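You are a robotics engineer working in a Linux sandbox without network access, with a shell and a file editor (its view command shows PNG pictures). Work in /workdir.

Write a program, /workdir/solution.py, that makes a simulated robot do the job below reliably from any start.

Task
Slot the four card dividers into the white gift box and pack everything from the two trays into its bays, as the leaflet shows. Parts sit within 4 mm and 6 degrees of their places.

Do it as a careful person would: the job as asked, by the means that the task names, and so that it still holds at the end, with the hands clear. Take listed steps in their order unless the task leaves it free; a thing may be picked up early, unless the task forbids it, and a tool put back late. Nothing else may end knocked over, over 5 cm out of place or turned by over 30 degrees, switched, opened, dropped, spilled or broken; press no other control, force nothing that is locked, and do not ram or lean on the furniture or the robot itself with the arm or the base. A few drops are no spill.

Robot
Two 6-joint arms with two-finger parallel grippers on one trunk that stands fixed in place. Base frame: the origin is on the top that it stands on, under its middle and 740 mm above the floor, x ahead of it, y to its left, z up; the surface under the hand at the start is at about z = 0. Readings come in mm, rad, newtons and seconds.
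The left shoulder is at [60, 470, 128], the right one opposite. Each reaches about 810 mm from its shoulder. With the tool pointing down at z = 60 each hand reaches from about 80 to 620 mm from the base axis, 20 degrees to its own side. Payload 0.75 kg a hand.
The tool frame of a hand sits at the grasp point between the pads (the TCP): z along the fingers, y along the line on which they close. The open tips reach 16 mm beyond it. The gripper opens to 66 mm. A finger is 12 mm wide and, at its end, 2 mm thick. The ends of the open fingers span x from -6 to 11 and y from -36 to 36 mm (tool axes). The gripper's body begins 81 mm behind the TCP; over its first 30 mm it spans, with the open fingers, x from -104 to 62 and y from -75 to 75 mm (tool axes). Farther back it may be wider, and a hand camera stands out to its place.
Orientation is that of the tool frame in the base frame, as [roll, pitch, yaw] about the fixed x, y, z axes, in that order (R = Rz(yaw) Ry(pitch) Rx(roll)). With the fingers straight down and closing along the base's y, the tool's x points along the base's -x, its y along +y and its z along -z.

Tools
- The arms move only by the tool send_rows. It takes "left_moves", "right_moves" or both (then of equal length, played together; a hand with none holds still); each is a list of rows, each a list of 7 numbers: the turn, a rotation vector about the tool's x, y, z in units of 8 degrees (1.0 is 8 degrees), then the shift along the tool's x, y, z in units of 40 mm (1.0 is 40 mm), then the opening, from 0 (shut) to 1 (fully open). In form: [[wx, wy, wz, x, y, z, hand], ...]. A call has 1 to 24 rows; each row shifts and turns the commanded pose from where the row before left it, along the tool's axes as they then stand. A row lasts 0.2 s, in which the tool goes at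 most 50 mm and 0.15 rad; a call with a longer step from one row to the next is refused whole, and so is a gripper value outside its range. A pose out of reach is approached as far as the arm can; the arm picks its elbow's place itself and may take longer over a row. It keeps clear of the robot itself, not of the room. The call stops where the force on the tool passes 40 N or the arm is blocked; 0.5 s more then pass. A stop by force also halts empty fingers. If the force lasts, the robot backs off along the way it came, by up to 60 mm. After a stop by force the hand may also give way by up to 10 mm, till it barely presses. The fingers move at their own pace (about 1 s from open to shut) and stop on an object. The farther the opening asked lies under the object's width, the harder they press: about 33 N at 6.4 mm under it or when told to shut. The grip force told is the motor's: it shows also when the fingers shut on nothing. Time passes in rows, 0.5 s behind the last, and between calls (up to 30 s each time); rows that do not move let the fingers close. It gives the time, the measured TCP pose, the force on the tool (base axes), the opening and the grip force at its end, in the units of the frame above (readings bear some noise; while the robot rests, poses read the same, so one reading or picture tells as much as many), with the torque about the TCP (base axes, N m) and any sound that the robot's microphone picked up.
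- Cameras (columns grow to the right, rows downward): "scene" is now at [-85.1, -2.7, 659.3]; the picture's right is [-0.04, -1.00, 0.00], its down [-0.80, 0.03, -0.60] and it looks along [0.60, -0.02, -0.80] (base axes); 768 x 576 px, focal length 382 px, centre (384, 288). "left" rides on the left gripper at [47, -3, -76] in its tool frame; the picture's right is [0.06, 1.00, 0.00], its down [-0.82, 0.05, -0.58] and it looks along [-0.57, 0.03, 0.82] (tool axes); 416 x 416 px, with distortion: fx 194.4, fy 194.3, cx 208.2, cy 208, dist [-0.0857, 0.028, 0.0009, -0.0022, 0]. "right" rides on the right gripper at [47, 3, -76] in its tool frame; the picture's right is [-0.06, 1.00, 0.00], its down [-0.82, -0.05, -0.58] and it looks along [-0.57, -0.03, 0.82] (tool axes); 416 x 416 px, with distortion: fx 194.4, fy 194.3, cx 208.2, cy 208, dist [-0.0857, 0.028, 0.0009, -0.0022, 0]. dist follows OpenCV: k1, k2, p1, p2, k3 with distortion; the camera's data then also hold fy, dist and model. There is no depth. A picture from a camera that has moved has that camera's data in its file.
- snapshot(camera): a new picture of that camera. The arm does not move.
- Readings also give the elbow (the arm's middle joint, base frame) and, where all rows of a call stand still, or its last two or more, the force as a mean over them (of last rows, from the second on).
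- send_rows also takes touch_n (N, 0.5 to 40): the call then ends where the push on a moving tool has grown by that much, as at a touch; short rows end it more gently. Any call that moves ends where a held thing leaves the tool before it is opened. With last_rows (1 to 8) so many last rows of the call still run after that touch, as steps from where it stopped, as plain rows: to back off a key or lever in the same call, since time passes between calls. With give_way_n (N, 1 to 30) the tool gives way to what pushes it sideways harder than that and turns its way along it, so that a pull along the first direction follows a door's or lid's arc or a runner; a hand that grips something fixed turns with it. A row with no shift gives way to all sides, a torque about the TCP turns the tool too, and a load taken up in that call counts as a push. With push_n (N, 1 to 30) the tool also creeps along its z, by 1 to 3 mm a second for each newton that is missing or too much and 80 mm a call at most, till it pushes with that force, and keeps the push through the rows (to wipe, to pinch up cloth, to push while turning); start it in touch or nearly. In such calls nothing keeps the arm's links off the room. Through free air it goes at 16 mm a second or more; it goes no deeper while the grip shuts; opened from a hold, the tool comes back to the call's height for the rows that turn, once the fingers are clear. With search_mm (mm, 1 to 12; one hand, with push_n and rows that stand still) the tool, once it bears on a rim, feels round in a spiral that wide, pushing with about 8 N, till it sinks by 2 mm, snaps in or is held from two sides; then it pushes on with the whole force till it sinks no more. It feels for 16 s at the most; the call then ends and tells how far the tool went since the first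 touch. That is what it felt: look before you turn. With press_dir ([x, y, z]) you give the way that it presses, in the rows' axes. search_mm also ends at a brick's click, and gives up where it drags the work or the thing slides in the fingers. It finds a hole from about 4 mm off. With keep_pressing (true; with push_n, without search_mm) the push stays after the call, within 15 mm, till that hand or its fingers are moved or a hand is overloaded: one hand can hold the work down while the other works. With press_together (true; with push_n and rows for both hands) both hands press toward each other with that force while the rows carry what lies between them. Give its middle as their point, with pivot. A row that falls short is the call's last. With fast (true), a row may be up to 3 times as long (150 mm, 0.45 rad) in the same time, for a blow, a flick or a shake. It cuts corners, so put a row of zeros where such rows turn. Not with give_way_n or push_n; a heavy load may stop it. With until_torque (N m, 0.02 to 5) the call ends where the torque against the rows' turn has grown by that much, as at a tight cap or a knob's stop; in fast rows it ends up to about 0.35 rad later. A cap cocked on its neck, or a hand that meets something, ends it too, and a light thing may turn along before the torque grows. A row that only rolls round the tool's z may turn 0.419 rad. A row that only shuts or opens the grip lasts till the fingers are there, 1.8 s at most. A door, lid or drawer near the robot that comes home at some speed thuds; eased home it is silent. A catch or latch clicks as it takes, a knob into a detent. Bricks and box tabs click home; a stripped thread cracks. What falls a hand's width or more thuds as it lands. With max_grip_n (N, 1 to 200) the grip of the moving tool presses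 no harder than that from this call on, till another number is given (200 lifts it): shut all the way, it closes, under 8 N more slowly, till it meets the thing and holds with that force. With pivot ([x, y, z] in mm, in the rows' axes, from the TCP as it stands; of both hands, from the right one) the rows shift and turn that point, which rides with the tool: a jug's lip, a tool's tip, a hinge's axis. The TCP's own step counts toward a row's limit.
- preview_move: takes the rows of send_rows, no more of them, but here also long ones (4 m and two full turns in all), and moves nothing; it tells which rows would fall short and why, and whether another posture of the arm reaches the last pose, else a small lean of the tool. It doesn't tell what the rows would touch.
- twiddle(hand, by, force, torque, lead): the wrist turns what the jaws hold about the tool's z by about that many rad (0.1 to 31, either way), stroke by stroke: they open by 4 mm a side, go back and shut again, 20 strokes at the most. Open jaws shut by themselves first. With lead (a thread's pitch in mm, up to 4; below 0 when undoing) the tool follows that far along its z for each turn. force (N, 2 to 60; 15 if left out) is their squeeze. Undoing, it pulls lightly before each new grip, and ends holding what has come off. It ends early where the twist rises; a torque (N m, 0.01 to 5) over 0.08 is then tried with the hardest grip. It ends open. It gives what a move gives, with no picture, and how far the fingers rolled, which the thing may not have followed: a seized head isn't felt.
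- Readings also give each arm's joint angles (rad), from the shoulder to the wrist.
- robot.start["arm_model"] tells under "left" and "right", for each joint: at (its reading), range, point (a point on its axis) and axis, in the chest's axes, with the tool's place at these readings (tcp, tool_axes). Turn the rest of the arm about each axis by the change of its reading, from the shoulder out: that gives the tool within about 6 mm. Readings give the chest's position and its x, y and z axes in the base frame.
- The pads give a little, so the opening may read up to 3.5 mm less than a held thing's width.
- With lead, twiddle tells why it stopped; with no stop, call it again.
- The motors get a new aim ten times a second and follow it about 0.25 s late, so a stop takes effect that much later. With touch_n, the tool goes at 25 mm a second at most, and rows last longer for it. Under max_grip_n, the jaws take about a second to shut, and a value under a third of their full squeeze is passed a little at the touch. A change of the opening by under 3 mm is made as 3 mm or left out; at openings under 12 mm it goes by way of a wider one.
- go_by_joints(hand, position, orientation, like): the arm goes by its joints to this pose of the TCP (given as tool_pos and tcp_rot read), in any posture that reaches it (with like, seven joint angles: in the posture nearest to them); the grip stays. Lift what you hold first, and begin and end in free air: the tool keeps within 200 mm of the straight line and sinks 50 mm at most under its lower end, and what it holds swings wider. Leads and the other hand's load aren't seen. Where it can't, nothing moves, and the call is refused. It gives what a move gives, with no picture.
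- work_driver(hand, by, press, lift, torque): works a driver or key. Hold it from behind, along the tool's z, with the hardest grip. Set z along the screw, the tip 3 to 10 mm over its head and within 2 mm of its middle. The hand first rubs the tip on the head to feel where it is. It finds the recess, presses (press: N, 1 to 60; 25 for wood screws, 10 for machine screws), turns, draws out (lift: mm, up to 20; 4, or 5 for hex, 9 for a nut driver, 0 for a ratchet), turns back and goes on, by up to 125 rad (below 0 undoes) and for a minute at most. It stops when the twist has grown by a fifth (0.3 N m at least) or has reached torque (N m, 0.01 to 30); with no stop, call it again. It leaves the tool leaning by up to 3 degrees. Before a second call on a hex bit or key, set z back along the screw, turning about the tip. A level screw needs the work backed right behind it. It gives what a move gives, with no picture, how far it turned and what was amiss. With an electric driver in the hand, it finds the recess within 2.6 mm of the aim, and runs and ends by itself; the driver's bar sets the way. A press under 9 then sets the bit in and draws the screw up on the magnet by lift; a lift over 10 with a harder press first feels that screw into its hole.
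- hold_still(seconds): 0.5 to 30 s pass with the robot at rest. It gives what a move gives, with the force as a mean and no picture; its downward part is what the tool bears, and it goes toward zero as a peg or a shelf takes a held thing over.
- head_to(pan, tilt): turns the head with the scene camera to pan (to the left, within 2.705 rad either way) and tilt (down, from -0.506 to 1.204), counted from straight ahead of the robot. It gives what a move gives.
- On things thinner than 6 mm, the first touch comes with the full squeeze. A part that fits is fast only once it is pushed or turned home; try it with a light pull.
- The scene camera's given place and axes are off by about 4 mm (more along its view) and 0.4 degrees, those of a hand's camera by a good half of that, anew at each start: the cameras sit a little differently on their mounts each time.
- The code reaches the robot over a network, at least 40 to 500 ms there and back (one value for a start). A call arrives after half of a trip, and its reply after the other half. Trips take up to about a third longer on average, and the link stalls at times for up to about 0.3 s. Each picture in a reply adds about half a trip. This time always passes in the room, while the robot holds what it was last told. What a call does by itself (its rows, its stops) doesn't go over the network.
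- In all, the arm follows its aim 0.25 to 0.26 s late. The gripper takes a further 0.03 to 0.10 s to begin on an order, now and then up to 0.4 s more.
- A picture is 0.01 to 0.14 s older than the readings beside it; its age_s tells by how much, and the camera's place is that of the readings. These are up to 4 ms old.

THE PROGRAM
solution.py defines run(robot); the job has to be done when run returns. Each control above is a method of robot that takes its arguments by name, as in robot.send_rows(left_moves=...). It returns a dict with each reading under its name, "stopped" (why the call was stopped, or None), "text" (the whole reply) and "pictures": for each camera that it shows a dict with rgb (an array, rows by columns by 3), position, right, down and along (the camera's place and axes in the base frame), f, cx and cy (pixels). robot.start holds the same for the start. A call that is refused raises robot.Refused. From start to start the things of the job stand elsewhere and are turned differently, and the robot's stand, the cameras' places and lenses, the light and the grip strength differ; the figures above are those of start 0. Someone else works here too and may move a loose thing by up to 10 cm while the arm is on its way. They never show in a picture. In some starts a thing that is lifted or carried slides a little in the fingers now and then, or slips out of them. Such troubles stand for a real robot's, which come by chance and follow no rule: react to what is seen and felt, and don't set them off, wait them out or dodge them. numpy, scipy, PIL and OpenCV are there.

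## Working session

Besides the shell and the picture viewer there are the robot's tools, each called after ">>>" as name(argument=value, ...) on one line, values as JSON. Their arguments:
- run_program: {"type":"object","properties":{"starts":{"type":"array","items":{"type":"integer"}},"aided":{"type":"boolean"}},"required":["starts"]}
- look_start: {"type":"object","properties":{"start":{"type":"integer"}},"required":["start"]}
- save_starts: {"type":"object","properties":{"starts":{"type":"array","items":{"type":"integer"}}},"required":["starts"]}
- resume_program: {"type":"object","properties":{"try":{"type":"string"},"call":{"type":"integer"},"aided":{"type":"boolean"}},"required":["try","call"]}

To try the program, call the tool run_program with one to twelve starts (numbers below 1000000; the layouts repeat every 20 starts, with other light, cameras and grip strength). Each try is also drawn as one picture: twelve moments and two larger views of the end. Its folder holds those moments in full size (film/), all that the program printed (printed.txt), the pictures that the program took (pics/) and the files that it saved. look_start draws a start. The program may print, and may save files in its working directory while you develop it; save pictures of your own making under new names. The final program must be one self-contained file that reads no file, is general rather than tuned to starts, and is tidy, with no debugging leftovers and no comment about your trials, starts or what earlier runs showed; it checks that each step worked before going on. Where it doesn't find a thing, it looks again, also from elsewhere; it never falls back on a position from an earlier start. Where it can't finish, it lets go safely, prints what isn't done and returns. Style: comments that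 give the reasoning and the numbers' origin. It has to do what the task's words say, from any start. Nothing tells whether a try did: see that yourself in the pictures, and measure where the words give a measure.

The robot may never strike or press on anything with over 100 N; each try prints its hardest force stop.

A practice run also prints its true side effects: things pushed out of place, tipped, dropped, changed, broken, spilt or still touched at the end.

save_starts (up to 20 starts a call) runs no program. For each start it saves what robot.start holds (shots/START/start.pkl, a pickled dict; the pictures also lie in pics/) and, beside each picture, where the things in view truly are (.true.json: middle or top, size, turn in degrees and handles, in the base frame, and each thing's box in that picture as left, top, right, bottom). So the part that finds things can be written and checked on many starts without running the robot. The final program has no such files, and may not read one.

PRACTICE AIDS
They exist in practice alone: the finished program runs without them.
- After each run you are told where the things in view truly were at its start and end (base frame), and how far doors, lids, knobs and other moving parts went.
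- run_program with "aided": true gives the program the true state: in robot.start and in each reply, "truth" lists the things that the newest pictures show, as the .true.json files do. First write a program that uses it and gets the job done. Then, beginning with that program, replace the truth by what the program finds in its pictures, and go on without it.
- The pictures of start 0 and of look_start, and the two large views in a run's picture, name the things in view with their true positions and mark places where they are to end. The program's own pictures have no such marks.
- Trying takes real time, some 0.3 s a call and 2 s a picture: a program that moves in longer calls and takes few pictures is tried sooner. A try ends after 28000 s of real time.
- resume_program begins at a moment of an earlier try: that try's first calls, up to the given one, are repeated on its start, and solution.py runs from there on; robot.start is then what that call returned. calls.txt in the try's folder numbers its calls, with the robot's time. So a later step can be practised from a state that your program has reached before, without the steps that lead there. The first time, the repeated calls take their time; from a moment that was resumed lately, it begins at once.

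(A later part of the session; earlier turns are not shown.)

```bash
cd /workdir && cat src/j_skills.py
```

```text
# ----------------------------------------------------------------------------
# Taking and putting
# ----------------------------------------------------------------------------
def holds(arm, thing):
    """The pads give a little, so the opening reads somewhat less than the thing's width."""
    return max(thing.grip.width - 6, 0.6) < arm.width < thing.grip.width + 4


def check_hold(arm, thing):
    if not holds(arm, thing):
        raise Trouble('the %s is not in the hand' % thing.kind)


def seat_in_hand(world, arm, thing, grip):
    """The pads centre a thing and turn it parallel to them; along them it stays as it lay."""
    world.hand_over(thing, arm)
    world.loosen(thing.at, seen_from(thing.local, np.eye(4), spread((0.3, 3, 0.3), (2, 0.3, 3))))
    squared = [1, 3, 5]
    noise = spread(0.3, (0.4, 0, 0.3) if thing.kind.endswith('divider') else 1.0)[squared][:, squared]
    world.learn((adjoint(thing.local) @ world.block(thing.at))[squared], -step_of(thing.local @ grip.tool)[squared], noise)


def take(rig, arm, thing, grip):
    """Come down on a thing in stages, making sure at each that it is still there, and lift it."""
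    world, planned = rig.world, thing.pose
    slotted = thing.kind in SNUG and thing.rides_on(world.box) and lowest(*thing.body) < FLOOR + 10

    def tool(height=0.0):
        return raised(levelled(thing) @ grip.tool, height)

    def check(least):
        if slotted:
            return rig.follow([arm], thing)
        world.loosen(thing.at, resting(thing.shape, thing.pose, 0.7, 0.5, 0.1, 0.7))
        rig.follow([arm], thing, resting(thing.shape, thing.pose, 8, 6, 1, 1))
        if apart(thing.pose, planned)[0] > 6:
            world.hand_over(thing, None)  # it stays where it was seen, even if its tray has moved too
            raise Trouble('the %s has moved' % thing.kind)
        if world.support(thing) < least:
            raise Trouble('the %s is not where it was' % thing.kind)

    rig.travel(arm, tool(next((height for height in (50, 70) if room(world, thing, tool(height), OPEN + 10) >= 6), 90)))
    check(0.28)
    # The insert's holes leave the fingers less room than is seen from outside.
    extras = (10,) if thing.kind == 'insert' else (24, 18, 12)
    extra = next((extra for extra in extras if room(world, thing, tool(), min(OPEN, grip.width + extra)) > 2), 6)
    rig.fingers(arm, grip.width + extra)
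    rig.creep(arm, rig.above(arm, tool(), apply(thing.pose, thing.shape.corners)[:, 2].max() + 6), 20)
    check(0.25)
    if rig.creep(arm, tool(), 8) > 2.5:
        raise Trouble('the fingers met something above the %s' % thing.kind)
    check(0.15)
    thing.grip = grip
    rig.fingers(arm, 0, grip.force)
    check_hold(arm, thing)
    seat_in_hand(world, arm, thing, grip)
    start = arm.pose
    rig.move(arm, [raised(start, 15)], pace=4)
    rig.move(arm, [raised(start, 50)], pace=15)
    check_hold(arm, thing)


def watch_point(rig, arm, T, thing, target):
    """The pose from which the free hand sees most of a thing at a target pose, while the other hand is at T."""
    world, free = rig.world, rig.other(arm)
    working = hand_bodies(T, arm.width) + hand_bodies(raised(T, 60), arm.width)
    bodies = [(thing.shape, target)] + world.bodies(thing) + working[:4]
    view, best = View(rig.robot.start['pictures'][free.side]), (0, None)
    for yaw, pitch in itertools.product((30, 60, 90), (-25, -45)):
        for distance in range(220, 460, 30):
            X = viewpoint(free, apply(target, thing.shape.middle), -free.sign * yaw, pitch, distance)
            hand = hand_bodies(X, OPEN)
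            if reaches(free, X, 0) and apply(X, FINGERTIPS)[:, 2].min() > 105 and gap(hand, working, 30) >= 30:
                view.T = X @ free.mount
                best = max(best, (len(Outline(view, bodies + hand, [0]).uv), X), key=lambda item: item[0])
                break
    return best[1]


def watchers(rig, arm, T, thing, target):
    """One camera can't tell depth, so the free hand comes to watch from the side. Gives the hands that look."""
    X = watch_point(rig, arm, T, thing, target)
    if X is None:
        return [arm]
    rig.travel(rig.other(arm), X)
    return [arm, rig.other(arm)]


def draw_out(rig, arm):
    """Lift the fingers slowly out from between things, and open them when they are clear."""
    start = arm.pose
    rig.move(arm, [raised(start, 20)], pace=5)
    rig.move(arm, [rig.above(arm, raised(start, 45), RIM + 35)], pace=20)
    rig.fingers(arm, OPEN)


# The stops on the way down into the box: the height of the thing's underside, and the sideways miss
# that is allowed there. A strict stop lies just above each edge that a thing could catch on (the rim
# at 62, ribs and dividers at 40, the insert at 34, the notches at 22), and a mere check 8 mm below it.
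ANY = 99.0
SNUG_STOPS = [(68, 2.0), (57, ANY), (52, ANY), (43.5, 0.8), (32, ANY)]
STOPS = {'short divider': SNUG_STOPS, 'long divider': SNUG_STOPS + [(25.5, 1.2), (14, ANY)], 'insert': SNUG_STOPS,
         'bottle': [(72, 2.0), (50, ANY), (37.5, 0.8), (26, ANY)]}
LOOSE_STOPS = [(72, 2.0), (44, 1.5)]
# A divider is only 2 mm shorter than the box is wide. Turned a little, it passes the rim with 7 mm to
# spare, and the walls centre it as it is turned back. The insert passes the rim 3 mm off the wall.
ENTRIES = {'short divider': pose(yaw=15), 'long divider': pose(yaw=12), 'insert': pose(y=3)}


class Delivery:
    """Lowering the held thing to a place and letting go of it."""

    def __init__(self, rig, arm, place):
        self.rig, self.world, self.arm, self.place = rig, rig.world, arm, place
        self.thing, self.cameras = rig.held(arm), [arm]
        self.snug = self.thing.kind in SNUG and place.holder is not None
        self.entry = ENTRIES.get(self.thing.kind, pose()) if self.snug else pose()
        if np.linalg.norm(self.entry[:3, 3]) == 0 and yaw_of(place.pose @ inv(self.thing.local) @ DOWN) > 0:
            self.entry = inv(self.entry)  # of the two ways to turn, the one that unwinds the wrist
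        self.plan()

    def plan(self):
        """Choose the pose in which to let go, for the thing as it now sits in the fingers."""
        thing = self.thing
        self.seat = thing.local
        grip = Grip(inv(self.seat), thing.grip.width, thing.grip.force, 0)
        self.release = landing(self.world, self.arm, thing, grip, self.place.pose, 75, spare=0)[1]
        if self.release is None:
            raise Trouble('there is no room for the %s' % thing.kind)

    def bottom(self):
        return lowest(self.thing.shape, self.place.pose @ self.release)

    def aim(self, height):
        """The tool's pose for a height of the thing's underside."""
        entry = between(pose(), self.entry, np.clip((height - 52) / 5, 0, 1))
        return raised(self.place.pose @ entry @ self.release, height - self.bottom()) @ inv(self.thing.local)

    def slide_since(self, seat):
        corners = self.thing.shape.corners
        return np.linalg.norm(apply(self.thing.local, corners) - apply(seat, corners), axis=1).max()

    def inspect(self):
        """Look at the thing and its place. The box is light and may have been nudged."""
        world, thing = self.world, self.thing
        check_hold(self.arm, thing)
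        world.loosen(thing.at, in_fingers(thing, 0.1, 0.1))
        world.loosen(world.box.at, spread((0.5, 0.5, 0), (0, 0, 0.2)))
        self.rig.follow(self.cameras, thing, in_fingers(thing, 5, 6))

    def miss(self, height):
        """The largest sideways offset of the thing's corners from where they should be."""
        corners = apply(self.thing.local, self.thing.shape.corners)
        return np.abs((apply(self.arm.pose, corners) - apply(self.aim(height), corners)) @ self.place.pose[:3, :2]).max()

    def approach(self):
        """Bring the thing over its place, and see whether it has slid in the fingers on the way."""
        rig, arm = self.rig, self.arm
        rig.travel(arm, within_reach(arm, self.aim(98 if self.place.holder else self.bottom() + 30)))
        if self.place.holder:
            T = self.aim(max(40, self.bottom()))
            self.cameras = watchers(rig, arm, T, self.thing, T @ self.thing.local)
        self.world.loosen(self.thing.at, in_fingers(self.thing, 0.6, 0.4))
        self.inspect()
        if self.slide_since(self.seat) > 2:
            self.plan()

    def lower(self):
        """Go from stop to stop. After a miss, rise a little and come down again; after a catch, go back."""
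        stops = STOPS.get(self.thing.kind, LOOSE_STOPS) if self.place.holder else [(self.bottom() + 14, ANY)]
        last = (self.bottom() + 0.5, ANY if self.snug or not self.place.holder else 1.2)
        stops = [stop for stop in stops if stop[0] > last[0] + 6] + [last]
        at, misses, catches = 0, 0, 0
        while catches < (5 if self.snug else 3) and misses < 8:
            (height, play), seat = stops[at], self.thing.local
            self.rig.creep(self.arm, self.aim(height), 5 if self.snug else 8)
            self.inspect()
            if self.thing.middle[2] - apply(self.aim(height) @ self.thing.local, self.thing.shape.middle)[2] > 2.5 or (
                    self.slide_since(seat) > 4):
                at, catches = max(0, at - 1), catches + 1
            elif self.miss(height) > play * (1 + misses / 4):
                misses += 1
            elif at + 1 < len(stops):
                at, misses = at + 1, 0
                continue
            else:
                return
            self.rig.move(self.arm, [within_reach(self.arm, self.aim(stops[at][0] + 8.5))], pace=4)
        raise Trouble('the %s does not go into its place' % self.thing.kind)

    def let_go(self):
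        """Open a little, draw the fingers out, and see where the thing has come to rest."""
        rig, world, arm, thing = self.rig, self.world, self.arm, self.thing
        rig.fingers(arm, thing.grip.width + LET_GO + (2 if thing.grip.width < 10 else 0))
        doubt = resting(thing.shape, self.place.pose, *((0.5, 0.3, 0.2, 0.2) if self.snug else (2, 2, 0.3, 0.4)))
        stuck = [thing.pose, between(thing.pose, self.place.pose, 0.4)] if apart(thing.pose, self.place.pose)[0] > 6 else []
        world.put(thing, self.place.holder, self.place.local, doubt)
        draw_out(rig, arm)
        for other in neighbours(world, thing, thing.pose):
            world.loosen(other.at, resting(other.shape, other.pose, 1, 0.7))
        rig.follow(self.cameras, thing, resting(thing.shape, thing.pose, 5, 5, 4, 7), stuck)

    def run(self):
        self.approach()
        self.lower()
        self.let_go()


def ease(rig, thing, place):
    """Draw a thing toward a place close by, with the fingertips on its top. Tells whether a hand got there."""
    world = rig.world
    arm, tool = pressing(world, thing, place)
    if arm is None:
        return False
    rig.park(rig.other(arm))
    rig.travel(arm, rig.above(arm, thing.pose @ tool, RIM + 30))
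    cameras = watchers(rig, arm, thing.pose @ tool, thing, thing.pose)
    world.loosen(thing.at, resting(thing.shape, thing.pose, 0.7, 0.5))
    rig.follow(cameras, thing)
    rig.fingers(arm, AJAR)
    rig.creep(arm, raised(thing.pose @ tool, 1), 8)
    spot = apply(tool, (0, 0, TIP))
    went = rig.drag(arm, (apply(place.pose, spot) - apply(thing.pose, spot)) * (1, 1, 0))
    draw_out(rig, arm)
    # The fingertips may have slid, or the thing may have turned about its other end.
    T = shifted(thing.pose, 0.6 * went)
    world.put(thing, world.box, inv(world.box.pose) @ T, resting(thing.shape, T, 1.5, 1.5, 0.3, 0.4))
    world.loosen(world.box.at, spread((1, 1, 0), (0, 0, 0.4)))
    rig.follow(cameras, thing, resting(thing.shape, T, 4, 4, 3, 5), [place.pose])
    return True


def deliver(rig, thing, places):
    """Put the held thing down at the first of some places that has room for it as it sits in the hand."""
    for place in places:
        try:
            delivery = Delivery(rig, thing.holder, place)
        except Trouble:
            continue
        return delivery.run()
    raise Trouble('there is no room to put the %s down' % thing.kind)


def carry(rig, thing, goal):
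    """One leg of a thing's way to its goal. Tells whether there is a way."""
    if thing.holder not in rig.arms:
        arm, grip, goal = route(rig.world, thing, goal)
        if arm is None:
            return False
        rig.park(rig.other(arm))
        take(rig, arm, thing, grip)
    deliver(rig, thing, [goal] + stopovers(rig.world, thing))
    return True


def set_aside(rig, thing):
    """After a trouble, a fresh grip is the safest. Only a divider can't stand on the table for one."""
    if thing.holder in rig.arms and not thing.kind.endswith('divider'):
        deliver(rig, thing, stopovers(rig.world, thing))


def withdraw(rig):
    """After a trouble: note what has slipped from the fingers, and lift both hands clear."""
    for arm in rig.arms:
        thing = rig.held(arm)
        if thing is not None and not holds(arm, thing):
            rig.world.hand_over(thing, None)
            thing.lost, thing = True, None
        if thing is None and 0.6 < arm.width < OPEN - 2:
            rig.fingers(arm, max(arm.opening, arm.width + LET_GO))
        rig.move(arm, [rig.above(arm, arm.pose, CLEAR)], pace=10)
        if thing is None and arm.opening < OPEN:
            rig.fingers(arm, OPEN)
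```

```bash
cd /workdir && cat src/i_plan.py src/d_arm.py
```

```text
# ----------------------------------------------------------------------------
# Choosing a hand and a grip
# ----------------------------------------------------------------------------
class Grip:
    """One way to hold a thing: the tool's pose on it, its width there, the squeeze in N, and a cost."""

    def __init__(self, tool, width, force, cost):
        self.tool, self.width, self.force, self.cost = tool, width, force, cost


def grips(spots, width, force, yaws=(0, 180), cost=0):
    """Grips from above with the fingertips at any of some spots, the best first. Leaning adds reach."""
    return [Grip(pose(*spot, yaw, pitch) @ DOWN @ pose(z=-TIP), width, force, cost + rank + abs(pitch) / 12)
            for (rank, spot), yaw, pitch in itertools.product(enumerate(spots), yaws, (0, -8, -16, -24, 8, 16))]


# The tips go only as deep as a safe hold needs, because the bays leave them little room. Cartons
# and soft things get a light squeeze; the thin dividers feel the full one at the first touch anyway.
CARTON_GRIPS = grips([(0, 0, 9), (-12, 0, 9), (0, 0, 11), (-30, 0, 9), (30, 0, 9)], 27, 8)
GRIPS = {
    'short divider': grips([(0, 0, 20), (-12, 0, 20)], 3, 200),
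    'long divider': grips([(0, 0, 20), (0, 14, 20), (0, 56, 20)], 3, 200, (90, -90)),
    'tube': grips([(-24, 0, 7.5), (-24, 0, 9.5)], 23.5, 10),
    'charger': grips([(0, 0, 16), (-12, 0, 16), (12, 0, 16)], 33, 15),
    'insert': grips([(0, 0, 16)], 3, 15),  # by the web between its holes: it is too wide for the hand
    'dental kit': CARTON_GRIPS, 'comb': CARTON_GRIPS, 'cotton buds': CARTON_GRIPS,
    'cable': grips([(0, 0, 6), (0, 0, 9)], 38, 10),
    'tea': grips([(0, 0, 21)], 38, 8) + grips([(0, 0, 21)], 54, 8, (90, -90), 6),
    'towel': grips([(0, 0, 8), (-12, 0, 8), (0, 0, 10), (-26, 0, 8), (26, 0, 8)], 41, 8),
    'battery': grips([(0, 0, 50), (-15, 0, 50), (15, 0, 50)], 28, 30),
    'bottle': grips([(0, 0, 68)], 20, 25, range(0, 360, 30)),
}
LET_GO = 4.0  # the fingers open this much wider than a thing to let go of it
AJAR = 4.0    # the opening for pressing on a thing's top
SNUG = ('short divider', 'long divider', 'insert', 'bottle')  # these have about 1 mm of play in their places
TALL = ('battery',)                                           # and this would topple if drawn by its top


def levelled(thing):
    """A thing's pose without a slight tilt, which the pads will take out."""
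    T = thing.pose
    return T if tilt_of(T) > 7 else pose(*thing.middle, yaw_of(T)) @ inv(pose(*thing.shape.middle))


def room(world, thing, T, opening):
    """The gap between a hand at a pose and all but the thing that it handles."""
    hand = hand_bodies(T, opening)
    return gap(hand, world.bodies(thing), min(6.0, *(lowest(*body) for body in hand)))


def reaches(arm, T, rise, spare=1.0):
    """Whether a hand gets to a pose and to one above it, its wrist unwound. Plans keep some reach spare."""
    return abs(yaw_of(T @ DOWN)) < 120 - 5 * spare and all(
        arm.stretch(X) < 591 - 7 * spare and arm.joints_for(X, margin=0.1 + 0.1 * spare) is not None
        for X in (raised(T, rise), T))


def release_height(world, thing, T, opening, most):
    """How far above a pose the hand has to stay for its fingers to be clear; None if over `most`."""
    def clear(height):
        return room(world, thing, raised(T, height), opening) > 1.0

    low, high = 0.0, most
    if not clear(high):
        return None
    if clear(low):
        return low
    while high - low > 1:
        middle = (low + high) / 2
        low, high = (low, middle) if clear(middle) else (middle, high)
    return high


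def clearance(world, thing, T, most):
    """The gap around a thing on its way down to a pose, up to a limit."""
    return gap([(thing.shape, raised(T, height)) for height in (4, 12, 24, 36)], world.bodies(thing), most)


def neighbours(world, thing, T):
    """The loose things in the box that lie next to or under a thing at a pose."""
    return [other for other in world.known(thing) if other.holder is world.box and other.kind not in SNUG
            and gap([(thing.shape, T)], [other.body], 6) < 6]


def centred(world, thing, place):
    """A place, shifted by up to 2 mm to the middle of the room that the ribs and the neighbours leave.

    Of a tube, only the thin crimp comes near the ribs, and it lands 1 mm short of where it is let go.
    """
    for axis in np.eye(3)[int(thing.kind == 'tube'):2] if thing.kind not in SNUG else ():
        options = [(abs(way), Place(place.holder, place.local @ pose(*way * axis))) for way in np.arange(-2, 2.1, 0.5)]
        others = [other.body for other in world.known(thing) if axis[1] or other.kind in ('box', 'long divider')]
        place = max(options, key=lambda item: gap([(thing.shape, raised(item[1].pose, 4))], others, 1.5) - item[0] / 4)[1]
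    return place


def tippings(thing):
    """A thing's poses when tipped up about an edge of its underside, the slightest first, with a cost."""
    shape, options = thing.shape, []
    # Half of the angle at which the thing would topple, and no more than the slope of a finger's back.
    most = np.minimum((25, 20), np.arctan2(shape.high[:2], shape.middle[2]) / DEG / 2) * (thing.kind not in SNUG + TALL)
    for roll, pitch in itertools.product(range(-20, 21, 4), range(-25, 26, 5)):
        if abs(pitch) <= most[0] and abs(roll) <= most[1] and min(abs(roll), abs(pitch)) <= 5:
            X = about((np.sign(pitch) * shape.high[0], -np.sign(roll) * shape.high[1]), pose(pitch=pitch, roll=roll))
            options.append(((apply(X, shape.middle)[2] - shape.middle[2]) / 2 + (abs(roll) + abs(pitch)) / 8, X))
    return sorted(options, key=lambda item: item[0])


def landing(world, arm, thing, grip, T, limit, spare=1.0):
    """The pose, relative to its place T, in which a thing is best let go, and a cost.

    The fingers are wedges, too thick for the gaps beside most things. Leaning away from a wall
    makes room for them, and a thing that already rests on one edge sinks flat without wandering.
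    The cost is the free fall that remains, in mm, and a little for the tipping.
    """
    best = limit, None
    least = clearance(world, thing, T, 2.2) - 0.2  # tipping must not bring a thing closer to the walls on its way in
    for cost, X in tippings(thing):
        # A thing that falls while tipped lands on a corner, so there the fall counts for more.
        tool, weight = T @ X @ grip.tool, 1 + cost / 15
        if cost > best[0] - 1:
            break
        height = release_height(world, thing, tool, grip.width + LET_GO, (best[0] - cost) / weight)
        if height is not None and reaches(arm, raised(tool, height), RIM + 8 - height, spare) and (
                tilt_of(X) < 1 or clearance(world, thing, raised(T @ X, height), 2.2) > least):
            best = cost + weight * height, inv(T) @ raised(T @ X, height)
    return best


def best_grip(world, thing, start, goal, limit):
    """The cheapest way to take a thing from one pose to another: (cost, arm, grip); the limit and None if none."""
    best = limit, None, None
    for grip, arm in itertools.product(sorted(GRIPS[thing.kind], key=lambda grip: grip.cost), world.arms):
        ends = start @ grip.tool, goal @ grip.tool
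        total = grip.cost + abs(yaw_of(ends[1] @ DOWN)) / 200 + sum(max(0, arm.stretch(T) - 540) for T in ends) / 40
        if (total < best[0] - 0.3 and reaches(arm, ends[0], 50) and reaches(arm, ends[1], RIM + 8)
                and room(world, thing, ends[0], grip.width + 6) > 1):
            fall, release = landing(world, arm, thing, grip, goal, min(55, 4 * (best[0] - total)))
            if release is not None:
                best = total + fall / 4, arm, grip
    return best


def pressing(world, thing, place):
    """Where to put the shut fingertips on a thing to draw it to a place: the arm, and its pose on the thing.

    A thing that is turned is drawn by the end that is farther off, else by its middle.
    """
    def off(spot):
        return (apply(place.pose, spot) - apply(thing.pose, spot))[:2]

    middle = thing.shape.middle
    ends = [middle + (s * 0.65 * thing.shape.high[0], 0, 0) for s in (-1, 1)]
    end = max(ends, key=lambda spot: np.linalg.norm(off(spot)))
    for spot in [end, middle] if np.linalg.norm(off(end) - off(middle)) > 1.0 else [middle]:
        over = apply(thing.pose, spot) + (0, 0, 100)
        depth, owner = cast([thing.body], over, np.array([[0, 0, -1.0]]))[:2]
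        for pitch, arm in itertools.product((0, -10, -20), sorted(world.arms, key=lambda arm: -arm.sign * over[1])):
            T = pose(*over[:2], over[2] - depth[0], yaw_of(place.pose), pitch) @ DOWN @ pose(-4, 0, -TIP)
            if owner[0] == 0 and reaches(arm, T, 70, 0) and room(world, thing, T, AJAR) > 1:
                return arm, inv(thing.pose) @ T
    return None, None


def stopovers(world, thing):
    """Where one hand can leave a thing for the other: a divider in a free slot, the rest on the table."""
    if thing.kind.endswith('divider'):
        places = [Place(world.box, pose(0, y, FLOOR)) for y in SLOTS_Y if thing.kind == 'short divider']
    else:
        places = [Place(None, pose(x, y, 0, yaw)) for x in (125, 95) for y in (0, 90, -90) for yaw in (0, 90)]
    return [place for place in places if apart(place.pose, thing.pose)[0] > 15
            and gap([(thing.shape, raised(place.pose, 1))], world.bodies(thing), 30) > (0.3 if place.holder else 20)]


def route(world, thing, goal):
    """The next leg of a thing's way to a place: the arm (None if there is no way), the grip, and the leg's end."""
    (cost, arm, grip), stop = best_grip(world, thing, levelled(thing), goal.pose, 30), goal
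    # A stopover is worth its while if it saves about 14 mm of free fall.
    for place in stopovers(world, thing) if cost > 7 else ():
        first = best_grip(world, thing, levelled(thing), place.pose, cost - 3.5)
        second = first[1] and best_grip(world, thing, place.pose, goal.pose, cost - 3.5 - first[0])
        if second and second[1]:
            cost, arm, grip, stop = 3 + first[0] + second[0], first[1], first[2], place
    return arm, grip, stop


# ----------------------------------------------------------------------------
# The arms
# ----------------------------------------------------------------------------
OPEN = 66.0
TIP = 16.0                           # the fingertips lie this far beyond the TCP
DOWN = np.diag([-1.0, 1.0, -1.0, 1.0])  # the tool pointing down, closing along y
JOINTS = [0, 1, 3, 4, 5, 6]          # the third of the seven readings is no joint on this arm
STIFFNESS = np.array([80, 80, 80, 10, 10, 10])  # N m a rad, from the forces read against the joints' lag


def finger_shape(side, swell=0.0):
    """One finger, measured from its pad. It is a wedge: 10 mm wide and sharp at the tip."""
    def level(z, x0, x1, y0, y1):
        return [(x, side * y, z) for x in (x0 - swell, x1 + swell) for y in (y0 - swell / 2, y1 + swell)]
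    tip, waist = level(TIP + swell, -1.3, 8.9, 0.5, 0.8), level(-25, -16, 16.8, 4.1, 19.9)
    return Shape([Solid(tip + waist),
                  Solid(waist + level(-38, -22, 27, 5, 25) + level(-57, -28, 27, 6, 26) + level(-78, -18, 18, 6, 26),
                        spacing=6)])


def finger_bulk(side):
    """The room that a finger needs, measured by pushing it against an edge at several depths."""
    levels = ((TIP, -6, 10, 1.8), (-34, -20, 21, 19.5), (-57, -28, 27, 26), (-78, -18, 18, 26))
    return Shape([Solid([(x, side * y, z) for z, x0, x1, thick in levels for x in (x0, x1) for y in (0, thick)])])


FINGERS = {side: finger_shape(side) for side in (-1, 1)}
FINGER_BULKS = {side: finger_bulk(side) for side in (-1, 1)}
FINGER_BLINDS = {side: finger_shape(side, 1.2) for side in (-1, 1)}  # what they hide, with a margin
# The gripper's body, the wrist, and the housing that stands out on the side away from the camera.
PALM = Shape([block((-36, 36), (-77, 77), (-114, -76), spacing=8), block((-34, 34), (-34, 34), (-230, -114), spacing=8),
              block((-106, -30), (-30, 30), (-165, -81), spacing=8)])
LENS = Shape([block((30, 63), (-18, 18), (-92, -68), spacing=8)])
LINK = Shape([block((-45, 45), (-45, 45), (-30, 336), spacing=40)])  # the upper arm and the forearm, 306 and 300 mm


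def hand_bodies(T, opening, fingers=FINGER_BULKS):
    return [(fingers[s], T @ pose(y=s * opening / 2)) for s in (-1, 1)] + [(PALM, T), (LENS, T)]


def link_between(a, b):
    T = np.eye(4)
    T[:3, 2], T[:3, 3] = unit(b - a), a
    T[:3, 0] = unit(np.cross(T[:3, 2], (0.01, 0.01, 1)))
    T[:3, 1] = np.cross(T[:3, 2], T[:3, 0])
    return LINK, T


def glide(A, B, share):
    """A tool pose between two. Turning by yaw keeps the wrist off the end of its range."""
    a, b = (Rotation.from_matrix((T @ DOWN)[:3, :3]).as_euler('xyz', degrees=True) for T in (A, B))
    roll, pitch, yaw = a + share * (b - a)
    return pose(*(A[:3, 3] + share * (B[:3, 3] - A[:3, 3])), yaw, pitch, roll) @ DOWN


class Arm:
    """An arm's geometry, where it truly is, and how it trails its command.

    `error` is what the pictures have taught: the offsets of the six joint readings, then a step
    each for the arm's foot, for the camera's mount, and for what is left over near this posture.
    """

    def __init__(self, side, start, at):
        self.side, self.sign, self.at = side, 1 if side == 'left' else -1, at
        model, chest = start['arm_model'][side], np.array(start['chest position'], float)
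        self.zero = np.array(model['at'])[JOINTS]
        self.limits = np.array(model['range'])[JOINTS]
        self.points = np.array(model['point'])[JOINTS] + chest
        self.axes = unit(np.array(model['axis'])[JOINTS])
        self.tool = pose(*(model['tcp'] + chest))
        self.tool[:3, :3] = Rotation.from_matrix(np.array(model['tool_axes']).T).as_matrix()
        self.foot = pose(*self.points[0, :2])
        self.error = np.zeros(24)
        self.read(start)
        self.mount = inv(self.reading) @ View(start['pictures'][side]).T
        self.aim, self.opening = None, OPEN  # what was last commanded: joint angles (None: unknown) and mm
        # Friction: a joint trails its command by `sag`, plus or minus `stick` by the way it last went
        # (`heading`, -1 to 1). In rad, measured with small steps. The shoulder carries the arm's weight.
        self.sag = np.array([0, -22, -4.5, 0, -1.5, 0]) / 1000
        self.stick = np.array([2.5, 20, 7.5, 2.5, 3, 3]) / 1000
        self.heading = np.zeros(6)

    def read(self, reply):
        self.reading = pose(*reply[self.side + '_tool_pos'], *np.array(reply[self.side + '_tcp_rot'])[::-1] / DEG)
        # The pose is read more finely than the joints, so they are worked back from it.
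        self.q = self.solve(self.reading, np.array(reply[self.side + '_joint angles'])[JOINTS])
        self.width, self.squeeze = reply[self.side + '_gripper_width'], reply[self.side + '_gripper_force']
        self.pose = self.true(self.q)

    def chain(self, q):
        """The tool's pose, and a point on each joint's axis and its direction."""
        T, points, axes = np.eye(4), [], []
        for point, axis, angle in zip(self.points, self.axes, q - self.zero):
            points.append(apply(T, point))
            axes.append(T[:3, :3] @ axis)
            link = twist(np.r_[0, 0, 0, axis * angle])
            link[:3, 3] = point - link[:3, :3] @ point
            T = T @ link
        return T @ self.tool, np.array(points), np.array(axes)

    def jacobian(self, q):
        """The tool's pose and its step, in its own axes, for a turn of each joint."""
        T, points, axes = self.chain(q)
        return T, np.c_[np.cross(axes, T[:3, 3] - points) @ T[:3, :3], axes @ T[:3, :3]].T

    def solve(self, target, q):
        """The joint angles for a pose by the arm's model, from a guess; None if there are none."""
        for _ in range(25):
            T, J = self.jacobian(q)
            change = np.linalg.solve(J, step_of(inv(T) @ target))
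            q = q + change * min(1, 0.4 / (np.abs(change).max() + 1e-12))
            if np.abs(change).max() < 2e-5:
                return q
        return None

    def stand(self):
        return self.foot @ twist(self.error[6:12]) @ inv(self.foot)

    def true(self, q):
        return self.stand() @ self.chain(q + self.error[:6])[0] @ twist(self.error[18:])

    def camera(self):
        return self.pose @ self.mount @ twist(self.error[12:18])

    def nominal(self, T):
        return inv(self.stand()) @ T @ inv(twist(self.error[18:]))

    def wrist(self, T):
        """The way from the shoulder to the wrist, for a true pose."""
        return apply(self.nominal(T) @ inv(self.tool), self.points[4]) - self.points[1]

    def stretch(self, T):
        """The arm is straight at 606 mm."""
        return np.linalg.norm(self.wrist(T))

    def elbow_out(self, T):
        """How far the elbow swings out sideways beyond the shoulder, as it does when the arm folds."""
        x, y, z = self.wrist(T)
        rise = np.arctan2(z, np.hypot(x, y)) + np.arccos(min(1.0, self.stretch(T) / 606))
        return 306 * np.cos(rise) * self.sign * y / np.hypot(x, y)

    def joints_for(self, T, guess=None, margin=0.05):
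        """The joint readings at which the tool is truly at a pose; None if it can't get there."""
        if self.stretch(T) > 596:
            return None
        q = self.solve(self.nominal(T), (self.q if guess is None else guess) + self.error[:6])
        if q is None:
            return None
        q = q - self.error[:6]
        return q if ((q > self.limits[:, 0] + margin) & (q < self.limits[:, 1] - margin)).all() else None

    def bodies(self, fingers=FINGER_BULKS):
        points = apply(self.stand(), self.chain(self.q + self.error[:6])[1])
        return (hand_bodies(self.pose, self.width, fingers)
                + [link_between(points[1], points[2]), link_between(points[2], points[4])])

    def aims_along(self, waypoints, pace):
        """Joint commands, one a row, that lead through true poses in spite of the friction."""
        aims, q, here = [], self.q, self.pose
        for there in waypoints:
            distance, angle = apart(here, there)
            count = int(np.ceil(max(distance / pace, angle / (pace / 5.5), 1e-6)))
            # Longer stretches start and end gently.
            shares = np.arange(1, count + 1) / count if count < 3 else np.r_[np.arange(count) + 0.5, count] / count
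            for share in shares:
                goal = self.joints_for(glide(here, there, share), q)
                if goal is None:
                    raise Trouble('the %s arm cannot reach %s' % (self.side, there[:3, 3].round()))
                # A joint that has only a little way to go gets only a part of its friction made up for.
                turn = np.clip((goal - q) / (0.002, 0.002, 0.003, 0.004, 0.004, 0.004), -1, 1)
                self.heading += np.abs(turn) * (np.sign(turn) - self.heading)
                aims.append(goal + self.sag + self.stick * self.heading)
                q = goal
            here = there
        return aims

    def lead_for(self, force):
        """By how much the commands must lead the joints for the fingertips to exert a force in N."""
        T, points, axes = self.chain(self.q)
        return np.cross(axes, apply(T, (0, 0, TIP)) - points) @ force / 1000 / STIFFNESS

    def rows_for(self, aims):
        """Each command as a step from the one before, split where it is too long for one row."""
        rows = []
        for aim in aims:
            A, B = self.chain(self.aim)[0], self.chain(aim)[0]
            distance, angle = apart(A, B)
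            count = int(np.ceil(max(distance / 49, angle / 8.4, 1e-6)))
            poses = [between(A, B, k / count) for k in range(count + 1)]
            rows += [step_of(inv(a) @ b) for a, b in zip(poses, poses[1:])]
            self.aim = aim
        return [[*(step[3:] / (8 * DEG)), *(step[:3] / 40)] for step in rows]

    def learn_lag(self):
        """After a free move, take in a part of the lag that was not foreseen; much of it is chance."""
        news = np.clip(self.aim - self.q - self.sag - self.stick * self.heading, -0.012, 0.012)
        share = np.array([0, 0.5, 0, 0, 0, 0]) * np.abs(self.heading)
        self.sag += 0.4 * (1 - share) * news
        self.stick += 0.4 * share * news * np.sign(self.heading)
```

```bash
cd /workdir && cat src/g_rig.py src/h_survey.py
```

```text
# ----------------------------------------------------------------------------
# Moving and looking
# ----------------------------------------------------------------------------
FINGERTIPS = np.array([(x, y, TIP) for x in (-6, 9) for y in (-15, 15)], float)
CLEAR = 118.0  # the height at which things travel: 30 mm over the bottles, the tallest things here
PRESS = 3.0    # N: several times the weight of what is dragged, and far too little to dent a carton


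def within_reach(arm, T):
    """A pose, drawn in toward the shoulder as far as needed, or moved off it: a wall stands beside the elbow."""
    inward = unit(np.r_[arm.points[1, :2] - T[:2, 3], 0])
    while arm.stretch(T) > 588 and np.linalg.norm(arm.points[1, :2] - T[:2, 3]) > 100:
        T = shifted(T, 3 * inward)
    while arm.elbow_out(T) > 50:
        T = shifted(T, -3 * inward)
    return T


class Rig:
    def __init__(self, robot):
        self.robot, self.world = robot, World(robot.start)
        self.arms = self.world.arms

    def other(self, arm):
        return self.arms[arm is self.arms[0]]

    def held(self, arm):
        return next((thing for thing in self.world.things if thing.holder is arm), None)

    def call(self, control, **arguments):
        try:
            reply = getattr(self.robot, control)(**arguments)
        except self.robot.Refused as refusal:
            raise Trouble('%s was refused: %s' % (control, refusal))
        for arm in self.arms:
            before = arm.pose
            arm.read(reply)
            self.world.moved(arm, before)
        return reply

    def anchor(self, arm):
        """Rows go on from the last command, which a stop leaves unknown. This gives a known one."""
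        aim = arm.solve(raised(arm.reading, 5), arm.q) + arm.sag
        T = arm.chain(aim)[0]
        self.call('go_by_joints', hand=arm.side, position=T[:3, 3].tolist(),
                  orientation=Rotation.from_matrix(T[:3, :3]).as_euler('xyz').tolist(),
                  like=np.insert(arm.q, 2, 0).tolist())
        arm.aim, arm.heading = aim, np.zeros(6)

    def send(self, arm, waypoints, pace=40.0, force=(0, 0, 0), **options):
        """Through true poses, at a pace in mm a row. Two still rows at the end let the joints come to rest."""
        if arm.aim is None:
            self.anchor(arm)
        aims = [aim + arm.lead_for(force) for aim in arm.aims_along(waypoints, pace)]
        rows = [[*map(float, row), arm.opening / OPEN] for row in arm.rows_for(aims) + [[0] * 6] * 2]
        last, arm.aim = arm.aim, None
        for first in range(0, len(rows), 24):
            reply = self.call('send_rows', **{arm.side + '_moves': rows[first:first + 24]}, **options)
            if reply['stopped']:
                raise Trouble('the %s arm was stopped: %s' % (arm.side, reply['stopped']))
        arm.aim = last

    def move(self, arm, waypoints, pace=40.0):
        self.send(arm, waypoints, pace)
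        arm.learn_lag()

    def creep(self, arm, T, step=6.0):
        """Go down to a pose in short steps, correcting on the way. Tells how far above it the hand stays.

        Corrections that ride on a steady descent hold the line to about 0.4 mm. The hand is soft, so
        it meets things with a few newtons only; two steps in a row that fall well short show that.
        """
        poor = 0
        for _ in range(int(abs(arm.pose[2, 3] - T[2, 3]) / step) + 5):
            left = arm.pose[2, 3] - T[2, 3]
            height = left * (1 - 1 / np.ceil(left / step - 0.2)) if left > step else 0.0
            self.move(arm, [raised(T, height)], pace=step / 2.5)
            short = arm.pose[2, 3] - T[2, 3] - height
            poor = poor + 1 if short > (left - height) * 0.6 else 0
            if poor == 2 or (height == 0 and short < 1.0):
                break
        return arm.pose[2, 3] - T[2, 3]

    def drag(self, arm, shift):
        """Press the fingertips on what lies under them and draw them along. Tells how far they went.

        The pull grows by what the soft arm gives over the way that is left, so it can't overshoot.
        """
        force = np.array([0, 0, -PRESS])
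        self.send(arm, [raised(arm.pose, -1)], force=force)
        first = arm.pose
        for _ in range(14):
            went = (apply(arm.pose, (0, 0, TIP)) - apply(first, (0, 0, TIP))) * (1, 1, 0)
            if (shift - went) @ unit(shift) < 0.3 or np.linalg.norm(force[:2]) > PRESS:
                break
            self.send(arm, [shifted(first, shift)], 1.5, force)
            force += 0.14 * unit(shift - went) * max(1.5, np.linalg.norm(shift - went))
        self.send(arm, [arm.pose], force=(0, 0, -PRESS))
        return went

    def fingers(self, arm, opening, force=None):
        arm.opening = min(opening, OPEN)
        self.send(arm, [], **({} if force is None else {'max_grip_n': force}))

    def extremes(self, arm):
        """The fingertips and the corners of what they hold, in the tool's axes."""
        thing = self.held(arm)
        return FINGERTIPS if thing is None else np.r_[FINGERTIPS, apply(thing.local, thing.shape.corners)]

    def above(self, arm, T, height):
        """A pose, raised if need be till the hand and its load are all above a height."""
        return within_reach(arm, raised(T, max(0.0, height - apply(T, self.extremes(arm))[:, 2].min())))

    def travel(self, arm, T):
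        """Up, across at a clear height, and down to a pose."""
        A, B = (self.above(arm, X, CLEAR) for X in (arm.pose, T))
        way = [glide(A, B, share) for share in (0.25, 0.5, 0.75)]
        self.move(arm, [A, *(within_reach(arm, X) for X in way if arm.elbow_out(X) > 55), B, T])

    def park(self, arm):
        """Beside its tray, where the hand hides nothing from the scene camera."""
        T = pose(300, arm.sign * 500, 230) @ DOWN
        if apart(arm.pose, T)[0] > 30:
            self.travel(arm, T)

    def picture(self, arm):
        name = 'scene' if arm is None else arm.side
        return self.robot.snapshot(camera=name)['pictures'][name]

    def look(self, arm):
        return self.world.look(self.picture(arm), arm)

    def follow(self, arms, thing, doubt=None, guesses=()):
        """Look from some hands. Pick up a thing's trail if it has shifted within a doubt, or what is under it has."""
        world, pictures = self.world, [self.picture(arm) for arm in arms]
        views, ground = world.look_together(pictures, arms), world.ground(thing.middle)
        if ground and world.support(ground, 100) < 0.45:
            if world.chase(views, ground, resting(ground.shape, ground.pose, 12, 3)):
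                views = world.look_together(pictures, arms)
            if world.support(ground, 100) < 0.28:
                raise Trouble('the %s is not where it was' % ground.kind)
        if doubt is not None and world.chase(views, thing, doubt, guesses):
            world.look_together(pictures, arms)


# ----------------------------------------------------------------------------
# Taking stock, and finding again what has moved
# ----------------------------------------------------------------------------
# How many there are of each small thing, and how it is turned on its tray.
KIT = {'tube': (2, 0), 'charger': (2, 0), 'insert': (1, 0), 'dental kit': (1, 0), 'comb': (1, 0),
       'cotton buds': (1, 0), 'cable': (1, 90), 'tea': (1, 90), 'towel': (2, 0), 'battery': (2, 0), 'bottle': (2, 0)}
# The dividers stand in a rack, 32 mm apart. One looks like the next, so they are sought together.
RACK = [('long divider', pose())] + [('short divider', pose(-32.3 * k, yaw=-90)) for k in (1, 2, 3)]
RACK_SHAPE = joined([(SHAPES[kind], T) for kind, T in RACK])
# Tall things may topple: the axes of theirs that can then point up.
TOPPLED = {'battery': [(0, 1, 0), (0, -1, 0), (1, 0, 0), (-1, 0, 0)], 'bottle': [(0, 1, 0)],
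           'short divider': [(0, 1, 0), (0, -1, 0)], 'long divider': [(1, 0, 0), (-1, 0, 0)]}


def laid(world, shape, T, up):
    """The pose nearest to T in which a shape rests with a given axis of its own pointing up."""
    axis = T[:3, :3] @ up
    turn = unit(np.cross(axis, (0, 0, 1))) * np.arccos(np.clip(axis[2], -1, 1))
    T = about(apply(T, shape.middle), twist(np.r_[0, 0, 0, turn])) @ T
    return raised(T, world.level(shape, T) - (T[2, 3] if up[2] else lowest(shape, T)))


def sightings(world, view, shape, T, half, turn, count):
    """Scored poses of a shape within `half` mm and `turn` degrees of T, the best first."""
    step = 360.0 if shape.is_round and tilt_of(T) < 45 else min(12.0, 200 / shape.radius)
    turns = np.arange(-int(turn / step), int(turn / step) + 1) * step
    others, found = world.bodies() + world.blinds(), []
    peaks = [(score, raised(X, world.level(shape, X) - world.level(shape, T)))
             for score, X in search(view, shape, T, half, turns, 4 if shape.radius > LARGE else 2, 6 * count)]
    for score, X in itertools.islice((peak for peak in peaks if world.is_free(shape, peak[1])), count):
        X, match, points = snap([view], shape, X, others, resting(shape, X, 4, 3))
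        if match > 0.4 and points > 13 and world.is_free(shape, X):
            found.append((match + 0.5 * score, X))
    return sorted(found, key=lambda item: -item[0])


def missing(world):
    wanted = dict({kind: count for kind, (count, _) in KIT.items()}, **{'long divider': 1, 'box': 1, 'tray': 2})
    return [kind for kind, count in wanted.items() if len(world.of_kind(kind)) < count]


def find_furniture(world, picture):
    """The box in the middle and a tray on either side of it. Each teaches the camera's pose and tint for the next."""
    for kind, y in (('box', -40), ('tray', 290), ('tray', -350)):
        if not any(abs(thing.pose[1, 3] - y) < 170 for thing in world.of_kind(kind)):
            view = world.look(picture, None) if world.things else world.view(picture, None)
            for _, T in sightings(world, view, SHAPES[kind], pose(330, y), 160, 25, 12)[:1]:
                world.add(kind, laid(world, SHAPES[kind], T, (0, 0, 1)))


def find_kit(world, view, trays, turn):
    """Look for all that is missing on and around trays. The surest sighting takes its place first."""
    found = []
    for tray, kind in itertools.product(trays, missing(world)):
        floor = pose(*tray.pose[:2, 3], FLOOR, yaw_of(tray.pose))
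        if kind == 'long divider':
            found += [(score + 0.2, kind, T) for score, T in sightings(world, view, RACK_SHAPE, floor, 140, turn, 4)]
        elif kind in KIT:
            count, yaw = KIT[kind]
            found += [(score, kind, T) for score, T in
                      sightings(world, view, SHAPES[kind], floor @ pose(yaw=yaw), 140, turn, count + 3)]
    for score, kind, T in sorted(found, key=lambda item: -item[0]):
        parts = RACK if kind == 'long divider' else [(kind, pose())]
        if score > 0.7 and kind in missing(world) and all(world.is_free(SHAPES[k], T @ X) for k, X in parts):
            for k, X in parts:
                world.add(k, T @ X)


def viewpoint(arm, target, yaw, pitch, distance, roll=0.0):
    """A tool pose from which the hand's camera has a target in the open part of its picture."""
    T = pose(0, 0, 0, yaw, pitch, roll) @ DOWN
    camera = T @ arm.mount
    ray = camera[:3, :3] @ unit(np.array([0, -0.3, 1]))
    return within_reach(arm, shifted(T, target - distance * ray - camera[:3, 3]))


def close_views(rig, point):
    """Views of a point from the nearer free hand, from one side after another."""
    for arm in sorted(rig.arms, key=lambda arm: (rig.held(arm) is not None, -arm.sign * point[1]))[:1]:
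        for yaw, pitch in ((0, -10), (-70, -10), (-30, -30)):
            rig.travel(arm, viewpoint(arm, point, arm.sign * yaw, pitch, 260))
            yield rig.look(arm)


def calibrate(rig, arm):
    """Pictures of the known things from different postures teach the arm's errors."""
    world = rig.world
    box = world.box.pose[:3, 3]
    tray = max((thing.pose[:3, 3] for thing in world.of_kind('tray')), key=lambda place: arm.sign * place[1])
    pictures, aligned, agreed = [rig.picture(arm)], 0, 0
    for share, yaw, pitch, roll, distance in ((0.3, -20, 0, 0, 330), (0, 20, -15, 0, 270), (0, -80, 0, 0, 270),
                                              (1, -80, -25, 0, 290), (1, -35, -10, -15, 270), (1, 0, -15, 0, 260)):
        rig.travel(arm, viewpoint(arm, tray + share * (box - tray), arm.sign * yaw, pitch, distance, arm.sign * roll))
        pictures.append(rig.picture(arm))
        aligned += world.align_fingers(pictures, arm)
        agreed += world.look(pictures[-1], arm, rough=agreed < 2).fit > 0.6
    if agreed < 4 or not aligned:
        raise Trouble("the %s hand's pictures do not agree with the scene" % arm.side)


def take_stock(rig):
    """Find everything, first with the scene camera and then, for what is missing, from the hands."""
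    world = rig.world
    for arm in rig.arms:
        rig.park(arm)
    for turn in (12, 45):
        if missing(world):
            picture = rig.picture(None)
            find_furniture(world, picture)
            find_kit(world, world.look(picture, None), world.of_kind('tray'), turn)
            world.look(picture, None)
    if set(FURNITURE) & set(missing(world)):
        raise Trouble('the box and both trays were not found')
    for arm in rig.arms:
        calibrate(rig, arm)
        rig.park(arm)
    for tray in world.of_kind('tray'):
        for view in close_views(rig, tray.pose[:3, 3]) if missing(world) else ():
            find_kit(world, view, [tray], 45)
    review(rig)


def seek(world, view, thing, half=120):
    """Look for a thing around where it last was, standing or toppled. Tells whether it was found."""
    shape, was_lost, thing.lost, found = world.loaded(thing), thing.lost, True, []
    for up in [(0, 0, 1)] + TOPPLED.get(thing.kind, []):
        T = laid(world, shape, thing.pose, up)
        turn = 30 if thing.kind in FURNITURE else 180 if shape.is_round else 90
        # Only a dropped thing topples, by a quarter turn, and that needs better evidence.
        toppling = (thing.pose[:3, :3] @ up)[2]
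        if toppling > 0.7 or (was_lost and toppling > -0.7):
            found += [(score - 0.1 * (toppling < 0.7), X) for score, X in sightings(world, view, shape, T, half, turn, 6)]
    found = [item for item in found if item[0] > 0.7]
    thing.lost = was_lost
    if found:
        T = max(found, key=lambda item: item[0])[1]
        flat = (0.1, 0.1) if thing.kind in FURNITURE else (1, 2)
        world.stand(thing, T, resting(shape, T, 3, 2, *flat))
    return bool(found)


def review(rig):
    """Check what is believed against the scene camera, and seek what has moved or is lost."""
    world = rig.world
    for arm in rig.arms:
        rig.park(arm)
    picture = rig.picture(None)
    view = world.look(picture, None)
    for thing in world.things:
        # What is in the box is mostly hidden from here, so a poor match says little about it.
        plain = thing is world.box or not (thing.rides_on(world.box) or thing.holder in rig.arms)
        if thing.lost or (plain and world.support(thing, 10) < (0.55 if thing.kind in FURNITURE else 0.35)):
            if seek(world, view, thing) or (thing.lost and seek(world, view, thing, 260)):
                view = world.look(picture, None)
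    for thing in world.things:
        if thing.lost and not any(seek(world, view, thing) for view in close_views(rig, thing.middle * (1, 1, 0))):
            raise Trouble('the %s cannot be found' % thing.kind)
```

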